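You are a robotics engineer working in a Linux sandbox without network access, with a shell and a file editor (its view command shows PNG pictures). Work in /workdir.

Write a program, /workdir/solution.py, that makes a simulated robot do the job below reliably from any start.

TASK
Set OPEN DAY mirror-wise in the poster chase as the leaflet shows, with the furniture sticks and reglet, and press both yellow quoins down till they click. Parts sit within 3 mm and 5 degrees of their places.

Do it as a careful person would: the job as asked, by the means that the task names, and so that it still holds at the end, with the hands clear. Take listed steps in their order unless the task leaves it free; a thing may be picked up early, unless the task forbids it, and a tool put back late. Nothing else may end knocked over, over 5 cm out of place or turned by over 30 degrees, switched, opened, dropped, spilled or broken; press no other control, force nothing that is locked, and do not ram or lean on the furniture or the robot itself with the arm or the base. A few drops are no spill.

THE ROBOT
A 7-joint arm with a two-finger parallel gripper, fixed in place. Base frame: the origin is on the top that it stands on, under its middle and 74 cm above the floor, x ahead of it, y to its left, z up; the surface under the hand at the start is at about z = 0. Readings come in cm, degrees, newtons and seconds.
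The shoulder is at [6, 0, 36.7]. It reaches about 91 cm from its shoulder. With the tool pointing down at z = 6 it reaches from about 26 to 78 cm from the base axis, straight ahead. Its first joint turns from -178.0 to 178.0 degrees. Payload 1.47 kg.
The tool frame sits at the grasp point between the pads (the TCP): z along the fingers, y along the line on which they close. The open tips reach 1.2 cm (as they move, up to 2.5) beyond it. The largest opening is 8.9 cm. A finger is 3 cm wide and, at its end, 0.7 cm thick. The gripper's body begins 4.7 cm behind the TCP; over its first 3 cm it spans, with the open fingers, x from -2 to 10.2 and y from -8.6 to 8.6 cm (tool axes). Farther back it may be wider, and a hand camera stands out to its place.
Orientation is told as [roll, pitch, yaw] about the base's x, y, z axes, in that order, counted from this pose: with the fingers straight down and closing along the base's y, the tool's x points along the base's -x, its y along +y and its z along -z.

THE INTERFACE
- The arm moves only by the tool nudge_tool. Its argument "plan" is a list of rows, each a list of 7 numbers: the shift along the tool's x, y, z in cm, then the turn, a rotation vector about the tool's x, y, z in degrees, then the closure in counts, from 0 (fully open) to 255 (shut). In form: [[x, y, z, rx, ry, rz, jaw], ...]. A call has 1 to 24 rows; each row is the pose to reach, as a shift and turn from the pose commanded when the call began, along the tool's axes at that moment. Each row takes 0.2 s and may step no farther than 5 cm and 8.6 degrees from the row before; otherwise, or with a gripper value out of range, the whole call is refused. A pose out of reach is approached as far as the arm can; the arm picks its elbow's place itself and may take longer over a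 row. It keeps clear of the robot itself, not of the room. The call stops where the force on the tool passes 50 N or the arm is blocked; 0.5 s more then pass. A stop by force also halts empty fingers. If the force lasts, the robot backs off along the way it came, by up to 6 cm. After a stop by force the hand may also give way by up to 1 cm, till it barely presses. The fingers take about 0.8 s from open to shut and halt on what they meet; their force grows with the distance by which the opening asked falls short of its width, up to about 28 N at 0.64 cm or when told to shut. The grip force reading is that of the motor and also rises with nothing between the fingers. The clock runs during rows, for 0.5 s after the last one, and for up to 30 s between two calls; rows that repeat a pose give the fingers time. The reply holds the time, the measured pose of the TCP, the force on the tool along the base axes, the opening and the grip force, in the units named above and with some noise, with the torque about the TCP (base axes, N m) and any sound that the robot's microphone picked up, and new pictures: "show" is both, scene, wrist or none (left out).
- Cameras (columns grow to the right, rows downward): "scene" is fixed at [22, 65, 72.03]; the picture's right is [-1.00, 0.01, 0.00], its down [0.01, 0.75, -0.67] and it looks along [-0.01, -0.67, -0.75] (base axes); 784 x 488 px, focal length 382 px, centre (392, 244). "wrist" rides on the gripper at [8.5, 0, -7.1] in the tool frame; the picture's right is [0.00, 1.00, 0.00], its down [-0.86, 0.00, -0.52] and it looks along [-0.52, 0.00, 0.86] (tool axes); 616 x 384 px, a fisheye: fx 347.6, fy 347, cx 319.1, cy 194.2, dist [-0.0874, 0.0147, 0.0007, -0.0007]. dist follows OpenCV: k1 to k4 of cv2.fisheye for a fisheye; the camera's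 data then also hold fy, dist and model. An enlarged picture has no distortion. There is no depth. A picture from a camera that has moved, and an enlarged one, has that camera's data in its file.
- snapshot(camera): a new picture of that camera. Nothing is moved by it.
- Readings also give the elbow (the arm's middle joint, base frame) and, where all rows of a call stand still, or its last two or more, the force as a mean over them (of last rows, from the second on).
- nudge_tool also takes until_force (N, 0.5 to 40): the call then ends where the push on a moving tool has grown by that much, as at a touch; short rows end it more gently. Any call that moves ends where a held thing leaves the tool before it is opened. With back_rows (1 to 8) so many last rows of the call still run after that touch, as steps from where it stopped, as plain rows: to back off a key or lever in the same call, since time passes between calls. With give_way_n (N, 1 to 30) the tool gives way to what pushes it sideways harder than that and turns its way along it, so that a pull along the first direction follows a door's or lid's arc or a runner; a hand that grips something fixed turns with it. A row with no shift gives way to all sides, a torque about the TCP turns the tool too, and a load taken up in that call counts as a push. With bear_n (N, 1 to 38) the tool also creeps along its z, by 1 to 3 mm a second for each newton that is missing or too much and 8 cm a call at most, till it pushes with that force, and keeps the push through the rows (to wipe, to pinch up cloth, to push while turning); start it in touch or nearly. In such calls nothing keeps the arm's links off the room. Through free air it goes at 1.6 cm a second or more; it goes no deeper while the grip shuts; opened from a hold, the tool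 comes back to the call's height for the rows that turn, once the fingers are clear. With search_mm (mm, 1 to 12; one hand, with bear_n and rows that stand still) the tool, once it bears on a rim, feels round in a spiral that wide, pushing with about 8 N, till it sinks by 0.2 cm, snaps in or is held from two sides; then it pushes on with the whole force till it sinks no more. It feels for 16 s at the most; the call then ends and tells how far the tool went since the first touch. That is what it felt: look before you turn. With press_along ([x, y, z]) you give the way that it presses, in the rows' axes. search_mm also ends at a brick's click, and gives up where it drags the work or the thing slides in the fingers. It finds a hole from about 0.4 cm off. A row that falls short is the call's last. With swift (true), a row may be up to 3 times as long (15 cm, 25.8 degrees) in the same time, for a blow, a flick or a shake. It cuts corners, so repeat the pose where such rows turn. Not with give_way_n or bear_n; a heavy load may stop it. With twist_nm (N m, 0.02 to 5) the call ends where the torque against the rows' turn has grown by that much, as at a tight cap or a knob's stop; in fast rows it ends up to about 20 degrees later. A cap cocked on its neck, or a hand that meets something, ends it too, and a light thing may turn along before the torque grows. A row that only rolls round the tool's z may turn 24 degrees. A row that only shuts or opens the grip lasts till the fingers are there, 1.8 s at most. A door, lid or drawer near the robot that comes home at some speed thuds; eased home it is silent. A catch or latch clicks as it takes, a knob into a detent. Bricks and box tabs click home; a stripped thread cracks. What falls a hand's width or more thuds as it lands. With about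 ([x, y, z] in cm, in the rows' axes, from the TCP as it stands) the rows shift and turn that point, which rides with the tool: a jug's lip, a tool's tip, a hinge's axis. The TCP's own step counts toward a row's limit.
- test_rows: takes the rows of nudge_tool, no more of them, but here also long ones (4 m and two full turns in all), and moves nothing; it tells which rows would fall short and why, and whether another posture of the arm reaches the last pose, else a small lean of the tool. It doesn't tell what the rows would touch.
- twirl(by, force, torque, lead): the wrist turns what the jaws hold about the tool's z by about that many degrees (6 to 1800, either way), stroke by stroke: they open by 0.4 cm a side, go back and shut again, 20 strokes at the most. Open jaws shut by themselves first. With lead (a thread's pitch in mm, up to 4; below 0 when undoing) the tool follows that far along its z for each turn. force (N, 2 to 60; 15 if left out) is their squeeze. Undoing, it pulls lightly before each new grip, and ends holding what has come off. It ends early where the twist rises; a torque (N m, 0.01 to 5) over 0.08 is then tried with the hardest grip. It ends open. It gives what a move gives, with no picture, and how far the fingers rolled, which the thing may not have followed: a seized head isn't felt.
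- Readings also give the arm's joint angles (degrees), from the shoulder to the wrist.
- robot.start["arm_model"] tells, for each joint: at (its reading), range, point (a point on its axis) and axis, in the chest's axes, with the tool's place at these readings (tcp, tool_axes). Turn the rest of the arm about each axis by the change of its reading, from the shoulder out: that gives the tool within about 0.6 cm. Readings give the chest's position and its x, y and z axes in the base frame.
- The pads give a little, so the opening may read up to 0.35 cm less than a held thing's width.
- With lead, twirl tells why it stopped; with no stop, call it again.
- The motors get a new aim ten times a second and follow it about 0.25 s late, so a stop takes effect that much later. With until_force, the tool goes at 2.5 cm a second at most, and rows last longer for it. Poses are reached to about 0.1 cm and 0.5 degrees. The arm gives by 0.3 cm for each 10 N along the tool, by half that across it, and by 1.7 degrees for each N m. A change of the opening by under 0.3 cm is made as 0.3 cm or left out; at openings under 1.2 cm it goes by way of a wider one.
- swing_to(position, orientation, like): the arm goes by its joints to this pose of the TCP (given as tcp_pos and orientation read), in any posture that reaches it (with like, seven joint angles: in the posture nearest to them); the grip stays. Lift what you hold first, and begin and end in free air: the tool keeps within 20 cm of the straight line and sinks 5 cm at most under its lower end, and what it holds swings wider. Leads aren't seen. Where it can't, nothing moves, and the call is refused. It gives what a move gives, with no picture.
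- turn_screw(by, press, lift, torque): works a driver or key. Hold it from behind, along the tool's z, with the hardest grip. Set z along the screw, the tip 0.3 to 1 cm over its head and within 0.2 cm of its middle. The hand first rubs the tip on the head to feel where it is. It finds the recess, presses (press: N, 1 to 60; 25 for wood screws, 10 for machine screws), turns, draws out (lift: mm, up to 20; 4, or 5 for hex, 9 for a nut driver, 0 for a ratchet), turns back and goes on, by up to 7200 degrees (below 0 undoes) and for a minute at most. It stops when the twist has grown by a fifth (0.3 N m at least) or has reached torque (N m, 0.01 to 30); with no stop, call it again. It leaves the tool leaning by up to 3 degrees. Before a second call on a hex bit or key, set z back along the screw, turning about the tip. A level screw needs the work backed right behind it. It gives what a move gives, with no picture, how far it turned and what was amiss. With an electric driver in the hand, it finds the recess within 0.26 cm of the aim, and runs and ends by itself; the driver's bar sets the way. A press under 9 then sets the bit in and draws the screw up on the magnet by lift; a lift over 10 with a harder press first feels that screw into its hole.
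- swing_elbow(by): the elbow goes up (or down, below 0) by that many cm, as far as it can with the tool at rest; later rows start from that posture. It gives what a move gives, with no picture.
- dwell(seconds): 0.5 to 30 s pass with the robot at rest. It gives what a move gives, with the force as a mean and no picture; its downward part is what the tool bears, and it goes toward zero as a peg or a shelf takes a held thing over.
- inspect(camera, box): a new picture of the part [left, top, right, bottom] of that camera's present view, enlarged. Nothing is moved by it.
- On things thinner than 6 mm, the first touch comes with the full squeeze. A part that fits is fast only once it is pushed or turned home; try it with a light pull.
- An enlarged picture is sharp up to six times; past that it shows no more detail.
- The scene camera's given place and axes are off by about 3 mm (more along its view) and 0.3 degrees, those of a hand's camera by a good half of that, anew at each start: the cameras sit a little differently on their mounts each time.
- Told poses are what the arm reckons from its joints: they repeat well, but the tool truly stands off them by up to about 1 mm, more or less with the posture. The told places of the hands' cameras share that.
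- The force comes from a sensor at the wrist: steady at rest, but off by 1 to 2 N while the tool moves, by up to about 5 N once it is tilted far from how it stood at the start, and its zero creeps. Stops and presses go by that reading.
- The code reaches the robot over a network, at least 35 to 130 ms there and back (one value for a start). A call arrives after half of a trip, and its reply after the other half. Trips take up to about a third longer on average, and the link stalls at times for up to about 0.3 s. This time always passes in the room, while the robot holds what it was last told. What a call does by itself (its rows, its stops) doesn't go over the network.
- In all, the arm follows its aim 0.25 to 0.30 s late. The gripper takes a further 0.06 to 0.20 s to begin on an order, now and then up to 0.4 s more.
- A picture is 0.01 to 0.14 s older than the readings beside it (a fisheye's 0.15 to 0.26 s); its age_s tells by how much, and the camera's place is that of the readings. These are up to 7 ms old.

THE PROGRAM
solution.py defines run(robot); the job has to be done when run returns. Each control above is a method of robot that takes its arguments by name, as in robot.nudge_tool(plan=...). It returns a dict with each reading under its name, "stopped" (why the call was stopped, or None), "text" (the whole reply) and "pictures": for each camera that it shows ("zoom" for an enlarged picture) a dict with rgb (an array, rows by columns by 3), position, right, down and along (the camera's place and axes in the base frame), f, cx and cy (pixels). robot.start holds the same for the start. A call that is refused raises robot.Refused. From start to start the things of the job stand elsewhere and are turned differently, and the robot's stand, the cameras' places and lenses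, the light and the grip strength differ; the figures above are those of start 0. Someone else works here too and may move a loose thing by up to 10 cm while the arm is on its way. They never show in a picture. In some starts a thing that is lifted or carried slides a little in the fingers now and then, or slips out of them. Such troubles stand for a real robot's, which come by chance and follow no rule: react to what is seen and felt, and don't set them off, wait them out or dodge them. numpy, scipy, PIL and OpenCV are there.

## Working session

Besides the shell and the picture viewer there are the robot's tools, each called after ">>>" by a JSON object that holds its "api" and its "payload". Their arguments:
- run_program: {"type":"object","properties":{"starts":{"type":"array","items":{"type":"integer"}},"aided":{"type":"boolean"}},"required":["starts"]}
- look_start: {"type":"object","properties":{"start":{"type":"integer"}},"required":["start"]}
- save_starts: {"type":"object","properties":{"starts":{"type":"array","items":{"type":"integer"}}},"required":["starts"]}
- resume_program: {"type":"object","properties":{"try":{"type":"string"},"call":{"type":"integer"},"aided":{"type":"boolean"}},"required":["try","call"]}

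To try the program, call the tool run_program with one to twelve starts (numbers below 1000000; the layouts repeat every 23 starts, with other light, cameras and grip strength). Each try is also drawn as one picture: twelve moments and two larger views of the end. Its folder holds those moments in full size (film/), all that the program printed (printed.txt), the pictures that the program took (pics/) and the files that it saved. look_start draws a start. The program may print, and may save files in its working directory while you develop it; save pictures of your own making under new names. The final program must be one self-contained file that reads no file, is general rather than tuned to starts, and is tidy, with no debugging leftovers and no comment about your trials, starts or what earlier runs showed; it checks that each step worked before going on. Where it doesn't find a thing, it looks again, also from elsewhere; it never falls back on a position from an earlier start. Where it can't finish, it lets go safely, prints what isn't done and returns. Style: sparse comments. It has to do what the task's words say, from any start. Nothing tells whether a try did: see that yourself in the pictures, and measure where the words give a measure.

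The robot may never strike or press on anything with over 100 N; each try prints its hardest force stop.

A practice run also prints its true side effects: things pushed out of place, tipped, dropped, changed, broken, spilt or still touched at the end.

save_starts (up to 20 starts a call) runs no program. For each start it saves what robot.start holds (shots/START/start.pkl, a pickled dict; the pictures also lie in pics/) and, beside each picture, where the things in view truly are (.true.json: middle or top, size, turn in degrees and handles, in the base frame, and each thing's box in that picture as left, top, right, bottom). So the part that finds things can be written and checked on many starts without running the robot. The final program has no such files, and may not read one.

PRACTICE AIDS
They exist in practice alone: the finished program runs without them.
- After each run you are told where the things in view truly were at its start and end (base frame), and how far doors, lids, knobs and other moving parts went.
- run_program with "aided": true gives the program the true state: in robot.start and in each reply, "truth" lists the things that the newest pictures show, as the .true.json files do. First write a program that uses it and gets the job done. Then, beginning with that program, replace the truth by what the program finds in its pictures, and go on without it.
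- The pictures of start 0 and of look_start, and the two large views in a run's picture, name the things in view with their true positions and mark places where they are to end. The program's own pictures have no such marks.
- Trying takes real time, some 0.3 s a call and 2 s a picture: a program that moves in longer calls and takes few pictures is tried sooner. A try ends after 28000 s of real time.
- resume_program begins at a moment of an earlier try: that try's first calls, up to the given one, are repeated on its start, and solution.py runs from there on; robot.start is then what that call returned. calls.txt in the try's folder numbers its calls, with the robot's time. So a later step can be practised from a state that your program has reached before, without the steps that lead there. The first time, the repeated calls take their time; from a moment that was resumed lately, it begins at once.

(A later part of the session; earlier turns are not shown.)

```bash
cd /workdir && wc -l src/*.py dev.py && cat src/1_model.py
```

```text
  269 src/1_model.py
  470 src/2_vision.py
  197 src/3_arm.py
  260 src/4_bench.py
  439 src/5_job.py
   83 dev.py
 1718 total
"""Sets OPEN DAY mirror-wise in the poster chase and locks it with the two quoins.

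Lengths are in cm, angles in degrees, poses are 4 x 4 matrices.
"""
import itertools
from dataclasses import dataclass

import cv2
import numpy as np
from numpy.linalg import inv, norm
from scipy.spatial import ConvexHull
from scipy.spatial.transform import Rotation

# The chase's frame: origin under its middle, y toward HEAD, x toward the short quoin.
INNER = (8.25, 7.85)
OUTER = (10.45, 10.05)
FLOOR, RIM = 0.4, 2.0
RED_MARKS = ((-4.4, 1.4, -8.7, -8.2), (8.6, 9.1, -2.1, 2.1))

LEAFLET_WIDTH, LEAFLET_HEIGHT, LEAFLET_LEAN = 42.0, 30.6, 30.0
LETTER_DEPTH, LETTER_HEIGHT, RELIEF = 5.1, 2.3, 0.25

# Each block's width and its raised glyph as seen from above, in tenths of a mm.
GLYPHS = {
    'O': (3.71, '20,-239 58,-230 88,-213 114,-190 136,-161 152,-124 164,-82 171,-28 171,28 164,82 152,124 136,161 '
                '114,190 88,213 58,230 20,239 -20,239 -58,230 -88,213 -114,190 -136,161 -152,124 -164,82 -171,28 '
                '-171,-28 -164,-82 -152,-124 -136,-161 -114,-190 -88,-213 -58,-230 -20,-239 | -13,-163 -47,-149 '
                '-76,-116 -94,-65 -100,0 -94,65 -76,116 -47,149 -13,163 13,163 47,149 76,116 94,65 100,0 94,-65 '
                '76,-116 47,-149 13,-163'),
    'P': (3.21, '144,-238 144,238 -27,239 -70,230 -96,215 -113,200 -132,171 -146,112 -146,74 -140,29 -128,-1 '
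                '-102,-38 -62,-63 -32,-70 73,-70 73,-238 | -61,37 -71,71 -69,116 -58,138 -38,156 -17,162 73,162 '
                '73,8 -21,8 -43,17'),
    'E': (2.91, '130,-237 130,238 -121,238 -121,161 63,161 63,41 -106,41 -106,-35 63,-35 63,-162 -130,-162 '
                '-130,-237'),
    'N': (3.60, '164,-237 164,237 77,237 -96,-124 -96,237 -164,237 -164,-237 -73,-237 96,119 96,-237'),
    'D': (4.21, '-38,-232 10,-238 195,-238 195,238 10,238 -39,231 -76,218 -111,199 -139,176 -164,142 -182,101 '
                '-192,60 -196,0 -192,-60 -182,-101 -164,-142 -139,-176 -111,-199 -76,-218 | -46,-141 -69,-119 '
                '-89,-86 -103,-24 -103,24 -89,86 -69,119 -46,141 -20,155 20,162 104,162 104,-162 20,-162 -20,-155'),
    'A': (4.71, '-220,-237 -130,-237 -86,-116 86,-116 130,-237 220,-237 56,238 -56,238 | -64,-38 0,161 64,-38'),
    'Y': (4.51, '-47,-237 47,-237 47,-42 208,238 113,238 0,42 -113,238 -208,238 -47,-42'),
    'B': (3.41, '-66,-234 -38,-238 154,-238 154,238 -40,238 -68,230 -92,218 -121,187 -136,135 -131,75 -110,36 '
                '-78,12 -119,-8 -140,-32 -152,-60 -156,-116 -152,-150 -135,-186 -96,-222 | -59,82 -62,116 -56,140 '
                '-44,155 -12,165 82,165 82,46 -14,46 -48,62 | -80,-122 -82,-82 -73,-56 -57,-40 -23,-30 82,-30 '
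                '82,-166 -21,-166 -46,-161 -68,-146'),
    'V': (4.01, '40,-237 183,237 103,237 0,-148 -103,237 -183,237 -40,-237'),
}


class Trouble(Exception):
    """A step did not work and has to be looked at and tried again."""


def shift(x=0.0, y=0.0, z=0.0):
    pose = np.eye(4)
    pose[:3, 3] = x, y, z
    return pose


def turn(axis, angle):
    i, j = {'x': (1, 2), 'y': (2, 0), 'z': (0, 1)}[axis]
    c, s = np.cos(np.radians(angle)), np.sin(np.radians(angle))
    pose = np.eye(4)
    pose[i, i], pose[i, j], pose[j, i], pose[j, j] = c, -s, s, c
    return pose


def twist(six):
    pose = shift(*six[:3])
    pose[:3, :3] = cv2.Rodrigues(np.radians(np.asarray(six[3:], float)))[0]
    return pose


def untwist(pose):
    return np.r_[pose[:3, 3], Rotation.from_matrix(pose[:3, :3]).as_rotvec(degrees=True)]


def apply(pose, points):
    return np.asarray(points, float) @ pose[:3, :3].T + pose[:3, 3]


def unit(v):
    return v / (norm(v, axis=-1, keepdims=True) + 1e-12)


def wrap(angle):
    return (angle + 180.0) % 360.0 - 180.0


def bearing(v):
    return np.degrees(np.arctan2(v[1], v[0]))


def tilt(pose):
    return np.degrees(np.arccos(np.clip(pose[2, 2], -1, 1)))


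def apart(a, b):
    return norm(a[:2, 3] - b[:2, 3])


def at_height(points, z):
    points = np.asarray(points, float)
    return np.concatenate([points[..., :2], np.full(points.shape[:-1] + (1,), float(z))], -1)


def pointing(heading, lean=0.0, roll=0.0):
    """The tool pointing down with its camera toward heading; lean tips the fingers that way."""
    return turn('z', heading) @ turn('x', 180) @ turn('y', lean) @ turn('x', roll)


@dataclass
class Box:
    pose: np.ndarray
    half: np.ndarray

    @classmethod
    def between(cls, low, high, frame=np.eye(4)):
        low, high = np.array(low, float), np.array(high, float)
        return cls(frame @ shift(*(low + high) / 2), abs(high - low) / 2)

    def grown(self, margin):
        return Box(self.pose, self.half + margin)

    def corners(self):
        return apply(self.pose, np.array(list(itertools.product((-1, 1), repeat=3))) * self.half)

    def skin(self, spacing):
        axes = [np.linspace(-h, h, int(np.ceil(2 * h / spacing)) + 1) for h in self.half]
        grid = np.stack(np.meshgrid(*axes), -1).reshape(-1, 3)
        return apply(self.pose, grid[(abs(grid) > self.half - 1e-6).any(1)])

    def local(self, points):
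        return (points - self.pose[:3, 3]) @ self.pose[:3, :3]

    def distance(self, points):
        d = abs(self.local(points)) - self.half
        return norm(np.maximum(d, 0), axis=-1) + np.minimum(d.max(-1), 0)

    def hides(self, eye, points):
        start = self.local(eye)
        ray = self.local(points) - start + 1e-9
        a, b = (-self.half - start) / ray, (self.half - start) / ray
        enter, leave = np.minimum(a, b).max(-1), np.maximum(a, b).min(-1)
        return (enter < leave) & (leave > 0) & (enter < 1 - 0.15 / norm(ray, axis=-1))


class Shape:
    """A convex part, centred, with z up as it stands in the forme and x along its line."""

    def __init__(self, name, kind, colour, size, corners=None, glyph=()):
        self.name, self.kind, self.colour, self.glyph = name, kind, colour, glyph
        self.size = np.array(size, float)
        self.corners = Box(np.eye(4), self.size / 2).corners() if corners is None else np.array(corners)
        self.top = self.corners[:, 2].max()
        self.radius = norm(self.size) / 2
        self.alike = [np.eye(4)]
        if kind != 'letter' or name in 'ON':
            self.alike.append(turn('z', 180))
        if kind == 'stick':
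            rolls = range(0, 360, 90 if size[1] == size[2] else 180)
            self.alike = [a @ turn('x', roll) for a in self.alike for roll in rolls]

        hull = ConvexHull(self.corners)
        rows = []
        for i, j in itertools.combinations(range(len(hull.simplices)), 2):
            shared = np.intersect1d(hull.simplices[i], hull.simplices[j])
            faces = hull.equations[[i, j], :3]
            if len(shared) == 2 and faces[0] @ faces[1] < 0.9999:
                a, b = self.corners[shared]
                rows += [(p, unit(b - a), *faces) for p in along(a, b)]
        self.edges = np.array(rows).transpose(1, 0, 2)
        rows = [(p, unit(b - a)) for loop in glyph for a, b in zip(loop, np.roll(loop, -1, 0)) for p in along(a, b)]
        self.strokes = np.array(rows).reshape(-1, 2, 3).transpose(1, 0, 2)

    def resting(self, attitude, x, y, ground=0.0):
        return shift(x, y, ground + abs(attitude[2, :3]) @ self.size / 2) @ attitude

    def usual_rests(self):
        return [turn('x', 90), np.eye(4)] if self.kind == 'quoin' else [np.eye(4)]

    def tumbled_rests(self):
        if self.kind == 'letter':
            return [turn('x', 90), turn('x', -90), turn('y', 90), turn('y', -90), turn('x', 180)]
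        if self.kind == 'quoin':
            return [turn('x', 180)]
        return [turn('x', 90)] if self.size[1] != self.size[2] else []


def along(a, b, most=18):
    length = norm(b - a)
    count = min(most, int(np.ceil(length / 0.28))) if length > 0.2 else 0
    inset = min(0.2, length / 2)
    return [a + unit(b - a) * s for s in np.linspace(inset, length - inset, count)]


def letter_shape(name):
    width, text = GLYPHS[name]
    half = np.array([width, LETTER_DEPTH, LETTER_HEIGHT]) / 2
    loops = [np.array([pair.split(',') for pair in loop.split()], float) / 100 for loop in text.split('|')]
    body = Box.between(-half, half - [0, 0, RELIEF]).corners()
    return Shape(name, 'letter', 'wood', 2 * half, body, [at_height(loop, half[2]) for loop in loops])


def quoin_shape(name, length):
    rings = ((-1.05, 0.22), (-0.15, 0.0), (0.98, 0.0), (1.05, 0.07))
    corners = [(sx * (length / 2 - inset), sy * (0.65 - inset), z)
               for z, inset in rings for sx in (-1, 1) for sy in (-1, 1)]
    return Shape(name, 'quoin', 'yellow', (length, 1.3, 2.1), corners)


SHAPES = {shape.name: shape for shape in [
    *map(letter_shape, GLYPHS),
    Shape('short stick', 'stick', 'wood', (13.5, 1.6, 1.6)),
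    Shape('long stick', 'stick', 'wood', (15.6, 1.6, 1.6)),
    Shape('reglet', 'stick', 'red', (13.5, 0.8, 1.6)),
    quoin_shape('long quoin', 5.8),
    quoin_shape('short quoin', 4.2),
]}


@dataclass(eq=False)
class Part:
    shape: Shape
    pose: np.ndarray

    def box(self):
        return Box(self.pose, self.shape.size / 2)


def chase_walls(chase):
    (a, b), (c, d) = INNER, OUTER
    spans = ((-c, -d, -a, d), (a, -d, c, d), (-c, -d, c, -b), (-c, b, c, d),
             (-5.0, -b, -4.5, -7.07), (1.5, -b, 2.0, -7.07), (7.47, -2.7, a, -2.2), (7.47, 2.2, a, 2.7))
    return [Box.between((x0, y0, 0), (x1, y1, RIM), chase) for x0, y0, x1, y1 in spans]


def leaflet_boxes(leaflet):
    """The leaning board and its stand; the frame lies at the board's foot with y to the back."""
    half = LEAFLET_WIDTH / 2
    return [Box.between((-half, 0, 0), (half, 1, LEAFLET_HEIGHT), leaflet @ turn('x', -LEAFLET_LEAN)),
            Box.between((-half, 7, 0), (half, 19.5, 13), leaflet),
            Box.between((-half, 0.5, 0), (half, 19.5, 1), leaflet)]


ROBOT_STAND = [Box.between((-14, -14, 7), (14, 21, 10))] + [
    Box.between((-11, -4.6, 0), (11, 4.6, 7), turn('z', a)) for a in (0, 45, 90, 135)]

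OPENINGS = (0.0, 0.79, 1.69, 3.28, 5.08, 6.8, 8.89)
WIDE = OPENINGS[-1]
FINGER, FINGER_HALF_WIDTH = 0.7, 1.5


def jaw_counts(opening):
    return int(round(np.interp(opening, OPENINGS, (255, 230, 205, 160, 110, 60, 0))))


def tip_reach(opening):
    """How far the fingertips stand beyond the TCP."""
    return float(np.interp(opening, OPENINGS, (2.44, 2.49, 2.51, 2.47, 2.28, 1.93, 1.22)))


def finger_boxes(opening, hand=np.eye(4)):
    """Blade, rib and knuckle of each finger."""
    y, tip = opening / 2, tip_reach(opening)
    spans = ((FINGER_HALF_WIDTH, FINGER, 0, 4.0), (0.9, 1.35, 0.8, 4.0), (1.4, 2.0, 4.0, 5.5), (1.4, 4.2, 5.3, 7.0))
    return [Box.between((-x, side * y, tip - back), (x, side * (y + thick), tip - front), hand)
            for side in (-1, 1) for x, thick, front, back in spans]
```

```bash
cd /workdir && cat src/2_vision.py
```

```text
class Camera:
    """What has been learnt about the hand camera: its seat on the mount and its colour cast."""

    def __init__(self):
        self.mount = np.eye(4)
        self.gains = np.ones(3, np.float32)


class View:
    def __init__(self, picture, camera, hand, opening):
        self.picture, self.camera, self.hand, self.opening = picture, camera, hand, opening
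        self.told = shift(*picture['position'])
        self.told[:3, :3] = np.array([picture['right'], picture['down'], picture['along']]).T
        self.height, self.width = picture['rgb'].shape[:2]
        self.cache = {}

    @property
    def eye(self):
        return (self.told @ self.camera.mount)[:3, 3]

    def project(self, points, mount=None):
        pic = self.picture
        pose = self.told @ (self.camera.mount if mount is None else mount)
        d = (np.asarray(points, float) - pose[:3, 3]) @ pose[:3, :3]
        if pic.get('model') == 'fisheye':
            r = np.hypot(d[..., 0], d[..., 1]) + 1e-12
            angle = np.minimum(np.arctan2(r, d[..., 2]), 1.5)
            scale = angle * np.polyval([*pic['dist'][::-1], 1], angle ** 2) / r
        else:
            scale = 1 / np.maximum(d[..., 2], 0.5)
        return d[..., :2] * scale[..., None] * (pic['f'], pic.get('fy', pic['f'])) + (pic['cx'], pic['cy'])

    def channel(self, name):
        key = name, self.camera.gains.tobytes()
        if key not in self.cache:
            self.cache[key] = self.clear_of_fingers() if name == 'clear' else colour_channel(self.rgb(), name)
        return self.cache[key]

    def rgb(self):
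        key = self.camera.gains.tobytes()
        if key not in self.cache:
            self.cache[key] = cv2.GaussianBlur(self.picture['rgb'].astype(np.float32), (0, 0), 0.7) * self.camera.gains
        return self.cache[key]

    def clear_of_fingers(self):
        mask = np.zeros((self.height, self.width), np.float32)
        mask[3:-3, 3:-3] = 1
        for box in finger_boxes(self.opening, self.hand):
            pixels = self.project(box.grown(0.08).skin(2.0))
            cv2.fillConvexPoly(mask, cv2.convexHull(np.clip(pixels, -2e4, 2e4).astype(np.int32)), 0)
        if self.picture.get('model') == 'fisheye':
            y, x = np.mgrid[:self.height, :self.width]
            mask[np.hypot(x - self.picture['cx'], y - self.picture['cy']) > 0.94 * self.picture['f']] = 0
        return mask

    def sees(self, points, screens=()):
        seen = sample(self.channel('clear'), self.project(points)) > 0.99
        for box in screens:
            seen[seen] = ~box.hides(self.eye, points[seen])
        return seen


def sample(image, pixels):
    grid = np.clip(pixels - 0.5, -9, 3e4).astype(np.float32)
    flat = grid.ndim == 2
    if grid.size == 0:
        return np.zeros(grid.shape[:-1], np.float32)
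    values = cv2.remap(image, grid[None] if flat else grid, None, cv2.INTER_LINEAR)
    return values[0] if flat else values


def colour_channel(rgb, name):
    if name == 'dark':
        return -0.5 * np.log(rgb.mean(-1) + 60)
    i, j = {'wood': (0, 2), 'red': (0, 1), 'yellow': (1, 2)}[name]
    return (rgb[..., i] - rgb[..., j]) / (rgb[..., i] + rgb[..., j] + 40)


def colour_masks(rgb, step):
    """Tells the parts' colours apart in a raster of this step; glyphs are far less vivid than the wood beside them."""
    vivid = rgb[..., 0] - rgb[..., 2]
    side = int(1.6 / step)
    warm = (colour_channel(rgb, 'wood') > 0.15) & (vivid > 0.38 * cv2.dilate(vivid, np.ones((side, side))))
    red = warm & (colour_channel(rgb, 'red') > 0.19) & (colour_channel(rgb, 'red') > 1.5 * colour_channel(rgb, 'yellow'))
    yellow = warm & (colour_channel(rgb, 'yellow') > 0.3) & (colour_channel(rgb, 'yellow') > 2.2 * colour_channel(rgb, 'red'))
    return {'wood': warm & ~red & ~yellow, 'red': red, 'yellow': yellow, 'any': warm}


def disc(radius):
    return cv2.getStructuringElement(cv2.MORPH_ELLIPSE, (2 * int(round(radius)) + 1,) * 2)


class Grid:
    """A level raster in the base frame, with rows along y."""

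    def __init__(self, low, high, z, step):
        self.low, self.z, self.step = np.array(low[:2], float), z, step
        x, y = np.meshgrid(np.arange(low[0], high[0], step), np.arange(low[1], high[1], step))
        self.points = np.stack([x, y, np.full_like(x, z)], -1)
        self.shape = x.shape

    @classmethod
    def around(cls, middle, radius, z, step):
        radius = np.ceil(radius / step) * step
        return cls(np.array(middle[:2]) - radius, np.array(middle[:2]) + radius + step / 2, z, step)

    def cells(self, points):
        return (np.asarray(points)[..., :2] - self.low) / self.step

    def polygon(self, points):
        return np.round(self.cells(points) * 16).astype(np.int32)

    def fill(self, points):
        mask = np.zeros(self.shape, np.uint8)
        return cv2.fillConvexPoly(mask, cv2.convexHull(self.polygon(points)), 1, shift=4)

    def picture(self, view):
        rgb = view.rgb()
        pixels_a_cell = view.picture['f'] * self.step / norm(view.eye - self.points.mean((0, 1)))
        if pixels_a_cell > 3:
            rgb = cv2.GaussianBlur(rgb, (0, 0), 0.25 * pixels_a_cell)
        return sample(rgb, view.project(self.points))

    def mosaic(self, views, screens=()):
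        """The median colour of each cell over the views that see it, and how many do."""
        seen = np.array([view.sees(self.points, screens) for view in views])
        stack = np.sort(np.where(seen[..., None], [self.picture(view) for view in views], np.float32(999)), 0)
        count = seen.sum(0)
        middle = [np.take_along_axis(stack, np.maximum(i, 0)[None, ..., None], 0)[0]
                  for i in ((count - 1) // 2, count // 2)]
        return np.where(count[..., None] > 0, (middle[0] + middle[1]) / 2, 0).astype(np.float32), count


def outline(shape, eye):
    """The edges that show from eye, as (channel, points, directions, outward normals)."""
    points, directions, one, other = shape.edges
    sight = unit(eye - points)
    rim = ((sight * one).sum(1) > 0) != ((sight * other).sum(1) > 0)
    groups = [(shape.colour, points[rim], directions[rim], unit(one + other)[rim])]
    if shape.glyph and eye[2] > shape.size[2]:
        points, directions = shape.strokes
        into_glyph = np.cross([0, 0, 1], directions)
        facing = ((eye - points) * into_glyph).sum(1) < 0
        points = points - np.outer(facing, [0, 0, RELIEF])
        behind = eye + (points - eye) * ((eye[2] - shape.top) / (eye[2] - points[:, 2]))[:, None]
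        keep = (abs(behind - 0.15 * into_glyph)[:, :2] < shape.size[:2] / 2 - 0.05).all(1)
        name, rim_points, rim_directions, normals = groups[0]
        over = eye + (rim_points - eye) * ((eye[2] - shape.size[2] / 2) / (eye[2] - rim_points[:, 2]))[:, None]
        loop = shape.glyph[0][:, :2].astype(np.float32)
        bare = np.array([cv2.pointPolygonTest(loop, (float(x), float(y)), True) < -0.12 for x, y, _ in over])
        groups = [(name, rim_points[bare], rim_directions[bare], normals[bare]),
                  (name, points[keep], directions[keep], into_glyph[keep])]
    return groups


def rectangle_edges(x0, x1, y0, y1, z, inset=0.0):
    corners = np.array([(x0, y0, z), (x1, y0, z), (x1, y1, z), (x0, y1, z)])
    rows = [(p, unit(b - a), np.cross(unit(b - a), [0, 0, 1]))
            for a, b in zip(corners, np.roll(corners, -1, 0))
            for p in along(a + inset * unit(b - a), b - inset * unit(b - a), 24)]
    return np.array(rows).transpose(1, 0, 2)


CHASE_MARKS = np.concatenate([rectangle_edges(*mark, RIM + 0.02) for mark in RED_MARKS], 1)
CHASE_OUTSIDE = rectangle_edges(-OUTER[0], OUTER[0], -OUTER[1], OUTER[1], RIM - 0.05, 0.8)
CHASE_FLOOR = rectangle_edges(-INNER[0], INNER[0], -INNER[1], INNER[1], FLOOR, 0.6)


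def chase_outline(eye):
    points, _, normals = CHASE_OUTSIDE
    far = ((eye - points) * normals).sum(1) < 0
    points, directions, normals = CHASE_FLOOR
    shown = ((eye - points) * normals).sum(1) < 0
    return [('red', *CHASE_MARKS), ('dark', *CHASE_OUTSIDE[:, far]),
            ('dark', points[shown], directions[shown], -normals[shown])]


def find_edges(view, edges_from, pose, reach, screens):
    """For each model edge point in sight: the nearby pixel where its channel falls off outward."""
    found = []
    for name, points, directions, normals in edges_from(apply(inv(pose), view.eye)):
        seen = view.sees(apply(pose, points), screens)
        points, directions, normals = points[seen], directions[seen], normals[seen]
        if not len(points):
            continue
        world = apply(pose, points)
        pixels = view.project(world)
        tangent = unit(view.project(apply(pose, points + 0.01 * directions)) - pixels)
        outward = tangent[:, ::-1] * (1, -1)
        outward *= np.sign(((view.project(apply(pose, points + 0.01 * normals)) - pixels) * outward).sum(1))[:, None]
        size = norm(world - view.eye, axis=1) / view.picture['f']
        stride = max(0.5, 0.012 / size.mean())
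        span = int(max(reach / size.mean(), 2.5) / stride) + 1
        steps = np.arange(-span - 4, span + 5) * stride
        lines = pixels[:, None] + outward[:, None] * steps[:, None]
        profile = np.mean([sample(view.channel(name), lines + tangent[:, None] * k * stride)
                           for k in (-6, -3, 0, 3, 6)], 0)
        fall = cv2.filter2D(profile, -1, np.float32([[1, 2, 3, 2, 0, -2, -3, -2, -1]]) / 8)
        fall *= cv2.erode(sample(view.channel('clear'), lines), np.ones((1, 9))) > 0.99
        fall, steps = fall[:, 4:-4], steps[4:-4]
        best = (fall * (1 - 0.3 * (steps / steps[-1]) ** 2))[:, 1:-1].argmax(1) + 1
        before, peak, after = (fall[np.arange(len(best)), best + k] for k in (-1, 0, 1))
        good = (peak > 0.035) & (peak >= before) & (peak >= after)
        offset = steps[best] + stride * np.clip(0.5 * (before - after) / (before - 2 * peak + after - 1e-9), -1, 1)
        found.append((points, pixels + outward * offset[:, None], outward * size[:, None], good))
    return [np.concatenate(column) for column in zip(*found)]


def solve(misses, start, spread, noise):
    """Robust least squares, with each unknown expected within its spread of zero."""
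    x = start.copy()
    for _ in range(4):
        r = misses(x)
        slope = np.stack([(misses(x + 1e-3 * spread * e) - r) / 1e-3 for e in np.eye(len(x))], 1)
        weighted = slope.T / (1 + (r / noise) ** 2) / max(noise, 0.06) ** 2
        x -= spread * np.linalg.solve(weighted @ slope + np.eye(len(x)), weighted @ r + x / spread)
    return x


LYING = (1.0, 1.0, 0.01, 0.02, 0.02, 10.0)
LOOSE = (1.0, 1.0, 0.5, 10.0, 10.0, 10.0)


def fit(views, edges_from, pose, spread=LYING, reaches=(0.4, 0.2, 0.1), screens=(), axes=np.eye(4)):
    """Moves a model onto its edges; returns the pose and the share of its edges that agree."""
    frame = axes.copy()
    frame[:3, 3] = pose[:3, 3]
    rest = inv(frame) @ pose
    x, share = np.zeros(6), 0.0
    for reach in reaches:
        matches = [(view, find_edges(view, edges_from, frame @ twist(x) @ rest, reach, screens)) for view in views]
        matches = [(view, match) for view, match in matches if match]
        if sum(match[3].sum() for _, match in matches) < 8:
            return pose, 0.0

        def misses(six):
            moved = frame @ twist(six) @ rest
            return np.concatenate([((view.project(apply(moved, points)) - pixels) * outward).sum(1)[good]
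                                   for view, (points, pixels, outward, good) in matches])

        x = solve(misses, x, np.array(spread), reach / 4)
        share = (abs(misses(x)) < 0.06).sum() / sum(len(match[3]) for _, match in matches)
    return frame @ twist(x) @ rest, share


def fit_part(views, shape, pose, **options):
    return fit(views, lambda eye: outline(shape, eye), pose, **options)


def calibrate(camera, views, chase):
    """Finds the camera's true seat and the chase's pose from views of the chase from several sides."""
    x, share = np.zeros(12), 0.0
    spread = np.array([1, 1, 0.01, 0.01, 0.01, 5, 0.1, 0.1, 0.15, 0.06, 0.06, 0.06])
    for reach in (0.7, 0.35, 0.15, 0.08):
        pose = chase @ twist(x[:6])
        matches = [(view, find_edges(view, chase_outline, pose, reach, chase_walls(pose))) for view in views]
        matches = [(view, match) for view, match in matches if match]
        if not matches:
            break

        def misses(values):
            moved, mount = chase @ twist(values[:6]), twist(values[6:])
            return np.concatenate([((view.project(apply(moved, points), mount) - pixels) * outward).sum(1)[good]
                                   for view, (points, pixels, outward, good) in matches])

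        x = solve(misses, x, spread, reach / 3)
        camera.mount = twist(x[6:])
        share = (abs(misses(x)) < 0.06).sum() / sum(len(match[3]) for _, match in matches)
    return chase @ twist(x[:6]), share


def stencil(shape, pose, eye, grid):
    """The part cast from eye onto the grid: 1 where its colour shows, -1 on its glyph, less round it."""
    def cast(points):
        ray = apply(pose, points) - eye
        return eye + ray * ((grid.z - eye[2]) / ray[:, 2:])

    body = grid.fill(cast(shape.corners))
    image = 1.6 * body.astype(np.float32) - 0.6 * cv2.dilate(body, disc(0.45 / grid.step)).astype(np.float32)
    if shape.glyph and apply(inv(pose), eye)[2] > shape.size[2]:
        for drop in (0, RELIEF):
            cv2.fillPoly(image, [grid.polygon(cast(loop - (0, 0, drop))) for loop in shape.glyph], -1, shift=4)
    return image


def evidence(view, grid, screens):
    """For each colour: 1 where it shows, -1 where it does not and 0 where the view is blocked."""
    seen = view.sees(grid.points, screens)
    return {name: np.where(seen, 2.0 * mask - 1, 0).astype(np.float32)
            for name, mask in colour_masks(grid.picture(view), grid.step).items()}


def likeness(view, shape, pose, screens=()):
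    corners = Box(pose, shape.size / 2).corners()
    grid = Grid(corners.min(0) - 1.6, corners.max(0) + 1.6, pose[2, 3], 0.09 if shape.kind == 'stick' else 0.06)
    model = stencil(shape, pose, view.eye, grid)
    seen = (model != 0) & (cv2.morphologyEx(model, cv2.MORPH_GRADIENT, disc(1)) == 0)
    seen[seen] = view.sees(grid.points[seen], screens)
    colour = colour_masks(grid.picture(view), grid.step)[shape.colour]
    return (model * (2.0 * colour - 1))[seen].sum() / max(abs(model[seen]).sum(), 0.6 * abs(model).sum())


def judge(view, shape, pose, screens, **options):
    pose, share = fit_part([view], shape, pose, screens=screens, **options)
    return 0.7 * likeness(view, shape, pose, screens) + 0.3 * share, shape, pose


def recognise(view, spot, radius, guesses, screens=(), ground=0.0):
    """Tries (shape, rest) guesses within radius of spot; returns (score, shape, pose), the best first."""
    step, z = 0.15, ground + 1.2
    fields, rough = {}, []
    for shape, rest in guesses:
        span = np.ceil(shape.radius + 1.5)
        if span not in fields:
            grid = Grid.around(spot, radius + span, z, step)
            fields[span] = Grid.around(spot, span, z, step), grid, evidence(view, grid, screens)
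        window, grid, field = fields[span]
        if (field[shape.colour] > 0).sum() * step ** 2 < 2:
            continue
        half_turn = any(np.allclose(turn('z', 180) @ rest, rest @ alike) for alike in shape.alike)
        tries = []
        for yaw in np.arange(0, 180 if half_turn else 360, 3 if shape.kind == 'stick' else 7.5):
            pose = shape.resting(turn('z', yaw) @ rest, spot[0], spot[1], ground)
            model = stencil(shape, pose, view.eye, window)
            _, score, _, cell = cv2.minMaxLoc(cv2.matchTemplate(field[shape.colour], model, cv2.TM_CCORR))
            tries.append((score / abs(model).sum(), yaw, shift(*grid.low + step * np.array(cell) - window.low) @ pose))
        best = max(tries, key=lambda t: t[0])
        rough.append((best[0], shape, best[2]))
        if not half_turn:
            other = max((t for t in tries if abs(wrap(t[1] - best[1])) > 120), key=lambda t: t[0])
            rough.append((other[0], shape, other[2]))
    results = [judge(view, shape, pose, screens) for _, shape, pose in sorted(rough, key=lambda t: -t[0])[:6]]
    return sorted(results, key=lambda t: -t[0])


def patches(grid, mask):
    """The middles of those patches in the mask that are about as large as a part."""
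    mask = cv2.morphologyEx(mask.astype(np.uint8), cv2.MORPH_CLOSE, disc(0.6 / grid.step))
    _, _, stats, centres = cv2.connectedComponentsWithStats(cv2.morphologyEx(mask, cv2.MORPH_OPEN, disc(0.17 / grid.step)))
    areas = stats[:, cv2.CC_STAT_AREA] * grid.step ** 2
    return [at_height(grid.low + centre * grid.step, grid.z)
            for centre, area in zip(centres[1:], areas[1:]) if 3 < area < 250]


def chase_guesses(views, grid, screens):
    """Likely poses of the chase: a dark frame with two red marks."""
    rgb, count = grid.mosaic(views, screens)
    grey = (count > 0) & (abs(colour_channel(rgb, 'wood')) < 0.12)
    if not grey.any():
        return []
    dark = colour_channel(rgb, 'dark')
    usual = np.median(dark[grey])
    dark = np.clip(np.where(grey, dark - usual, 0), -0.15, 0.3).astype(np.float32)
    red = np.clip(colour_channel(rgb, 'red') - 1.5 * abs(colour_channel(rgb, 'yellow')) - 0.05, 0, 0.15)
    window = Grid.around((0, 0), 17, RIM, grid.step)
    tries = []
    for yaw in range(0, 360, 3):
        x, y, _ = np.moveaxis(apply(turn('z', -yaw), window.points), -1, 0)
        out = np.maximum(abs(x) - OUTER[0], abs(y) - OUTER[1])
        frame, beside = (out < 0) & (out > -2.2), ((out > 0.8) & (out < 2)) | ((out < -3) & (out > -4))
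        marks = sum((x > a) & (x < b) & (y > c) & (y < d) for a, b, c, d in RED_MARKS)
        score = sum(cv2.matchTemplate(image, model.astype(np.float32), cv2.TM_CCORR) for image, model in
                    ((dark, frame / frame.sum() - beside / beside.sum()), (red, marks / marks.sum())))
        _, best, _, cell = cv2.minMaxLoc(score)
        tries.append((best, shift(*grid.low + grid.step * np.array(cell) - window.low) @ turn('z', yaw)))
    return [pose for _, pose in sorted(tries, key=lambda t: -t[0])[:3]]


def balance_colours(camera, views):
    """Sets the gains so that the table top is neutral; returns its brightness."""
    grid = Grid((15, -60), (80, 60), 0.0, 1.0)
    brightness = 120.0
    for tolerance in (0.13, 0.06, 0.04):
        rgb, _ = grid.mosaic(views, ROBOT_STAND)
        light = rgb.mean(-1)
        table = (abs(colour_channel(rgb, 'wood')) < tolerance) & (light > 55) & (light < 185)
        if table.any():
            colour = np.median(rgb[table] / light[table, None], 0)
            camera.gains = (camera.gains / colour).astype(np.float32)
            brightness = np.median(light[table])
    return brightness


def paper_rays(view):
    """Sight lines through the view, and for each 1 if it meets a large white sheet, else -1."""
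    y, x = np.mgrid[-0.65:0.65:0.005, -1.3:1.3:0.005]
    rays = np.stack([x, y, np.ones_like(x)], -1) @ view.told[:3, :3].T
    rgb, clear = sample(view.rgb(), view.project(view.eye + rays)), view.sees(view.eye + rays)
    light, tint = rgb.mean(-1), colour_channel(rgb, 'wood')
    table = np.median(np.r_[light[clear & (abs(tint) < 0.03) & (light > 45)], 120])
    white = clear & (light > 1.25 * table) & (abs(tint - 0.07) < 0.07)
    loops, _ = cv2.findContours(cv2.morphologyEx(white.astype(np.uint8), cv2.MORPH_CLOSE, disc(1)),
                                cv2.RETR_EXTERNAL, cv2.CHAIN_APPROX_SIMPLE)
    paper = np.full(light.shape, -1, np.float32)
    for loop in loops:
        if cv2.contourArea(loop) > 2500:
            cv2.fillConvexPoly(paper, cv2.convexHull(loop), 1)
    rays, paper = (field[::6, ::6][clear[::6, ::6]] for field in (rays, paper))
    return np.tile(view.eye, (len(rays), 1)), unit(rays), paper


def find_leaflet(views):
    """The pose of the leaning board whose outline best covers the white in all views, or None."""
    eyes, rays, votes = (np.concatenate(column).astype(np.float32) for column in zip(*map(paper_rays, views)))

    def trials(yaw, depths):
        axes = (turn('z', yaw) @ turn('x', -LEAFLET_LEAN))[:3, :3].astype(np.float32)
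        (ex, ey, ez), (rx, ry, rz) = (eyes @ axes).T, (rays @ axes).T
        ahead = ry > 0.1
        ex, ey, ez, rx, ry, rz, weights = (column[ahead] for column in (ex, ey, ez, rx, ry, rz, votes))
        for depth in depths:
            _, plane, foot = apply(turn('x', LEAFLET_LEAN), [0, depth, 0])
            way = (plane - ey) / ry
            across, up = ex + way * rx, ez + way * rz - foot
            hit = (way > 0) & (up > 0) & (up < LEAFLET_HEIGHT) & (abs(across) < 120)
            strips = np.bincount((2 * across[hit] + 240).astype(int), weights[hit], 480)
            sums = np.convolve(strips, np.ones(int(2 * LEAFLET_WIDTH)), 'same')
            yield sums.max(), yaw, depth, sums.argmax() / 2 - 120

    best = max(t for yaw in range(0, 360, 8) for t in trials(yaw, range(-60, 91, 4)))
    for step in (1.0, 0.3):
        steps = step * np.arange(-5, 6)
        best = max(t for yaw in best[1] + 1.5 * steps for t in trials(yaw, best[2] + steps))
    score, yaw, depth, across = best
    return turn('z', yaw) @ shift(across, depth) if score > 150 else None


class TableMap:
    """Where the table is, where it is bare, and where something part-coloured lies on it."""

    def __init__(self, views, brightness, screens):
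        self.grid = grid = Grid((-30, -100), (110, 100), 1.0, 0.4)
        rgb, count = grid.mosaic(views, screens)
        light = rgb.mean(-1) / brightness
        grey = (abs(colour_channel(rgb, 'wood')) < 0.045) & (light > 0.5) & (light < 1.45)
        grey = cv2.morphologyEx(grey.astype(np.uint8), cv2.MORPH_OPEN, disc(2))
        _, labels, stats, _ = cv2.connectedComponentsWithStats(cv2.dilate(grey, disc(4)))
        if len(stats) < 2:
            raise Trouble('the table is not in sight')
        self.bare = (labels == 1 + stats[1:, cv2.CC_STAT_AREA].argmax()) & (grey > 0)
        frames = [turn('z', yaw) for yaw in np.arange(0, 90, 0.5)]
        bounds = [np.percentile(apply(frame, grid.points[self.bare][::3])[:, :2], (0.7, 99.3), axis=0) for frame in frames]
        best = np.argmin([np.prod(high - low) for low, high in bounds])
        squared = apply(frames[best], grid.points)[..., :2]
        self.inland = np.minimum(squared - bounds[best][0], bounds[best][1] - squared).min(-1).astype(np.float32)
        self.warm = (colour_channel(rgb, 'wood') > 0.14) & (self.inland > 1.0) & (light > 0.4)
        self.covered = ~self.bare & (self.inland > 1.0) & (count > 0)

    def margin(self, points):
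        """How far points lie from the table's edge."""
        return sample(self.inland, self.grid.cells(points) + 0.5)

    def near(self, boxes, margin):
        mask = np.zeros(self.grid.shape, np.uint8)
        for box in boxes:
            mask |= self.grid.fill(box.corners())
        return cv2.dilate(mask, disc(margin / self.grid.step)) > 0

    def strangers(self, known):
        """Tall boxes round whatever else stands on the table, such as ink tins."""
        rest = (self.covered & ~self.near(known, 3.5)).astype(np.uint8)
        loops, _ = cv2.findContours(cv2.morphologyEx(rest, cv2.MORPH_OPEN, disc(6)),
                                    cv2.RETR_EXTERNAL, cv2.CHAIN_APPROX_SIMPLE)
        boxes = []
        for centre, size, angle in map(cv2.minAreaRect, loops):
            place = self.grid.low + np.array(centre) * self.grid.step
            boxes.append(Box(shift(*place, 4.5) @ turn('z', angle), np.r_[np.array(size) * self.grid.step / 2, 4.5]))
        return boxes
```

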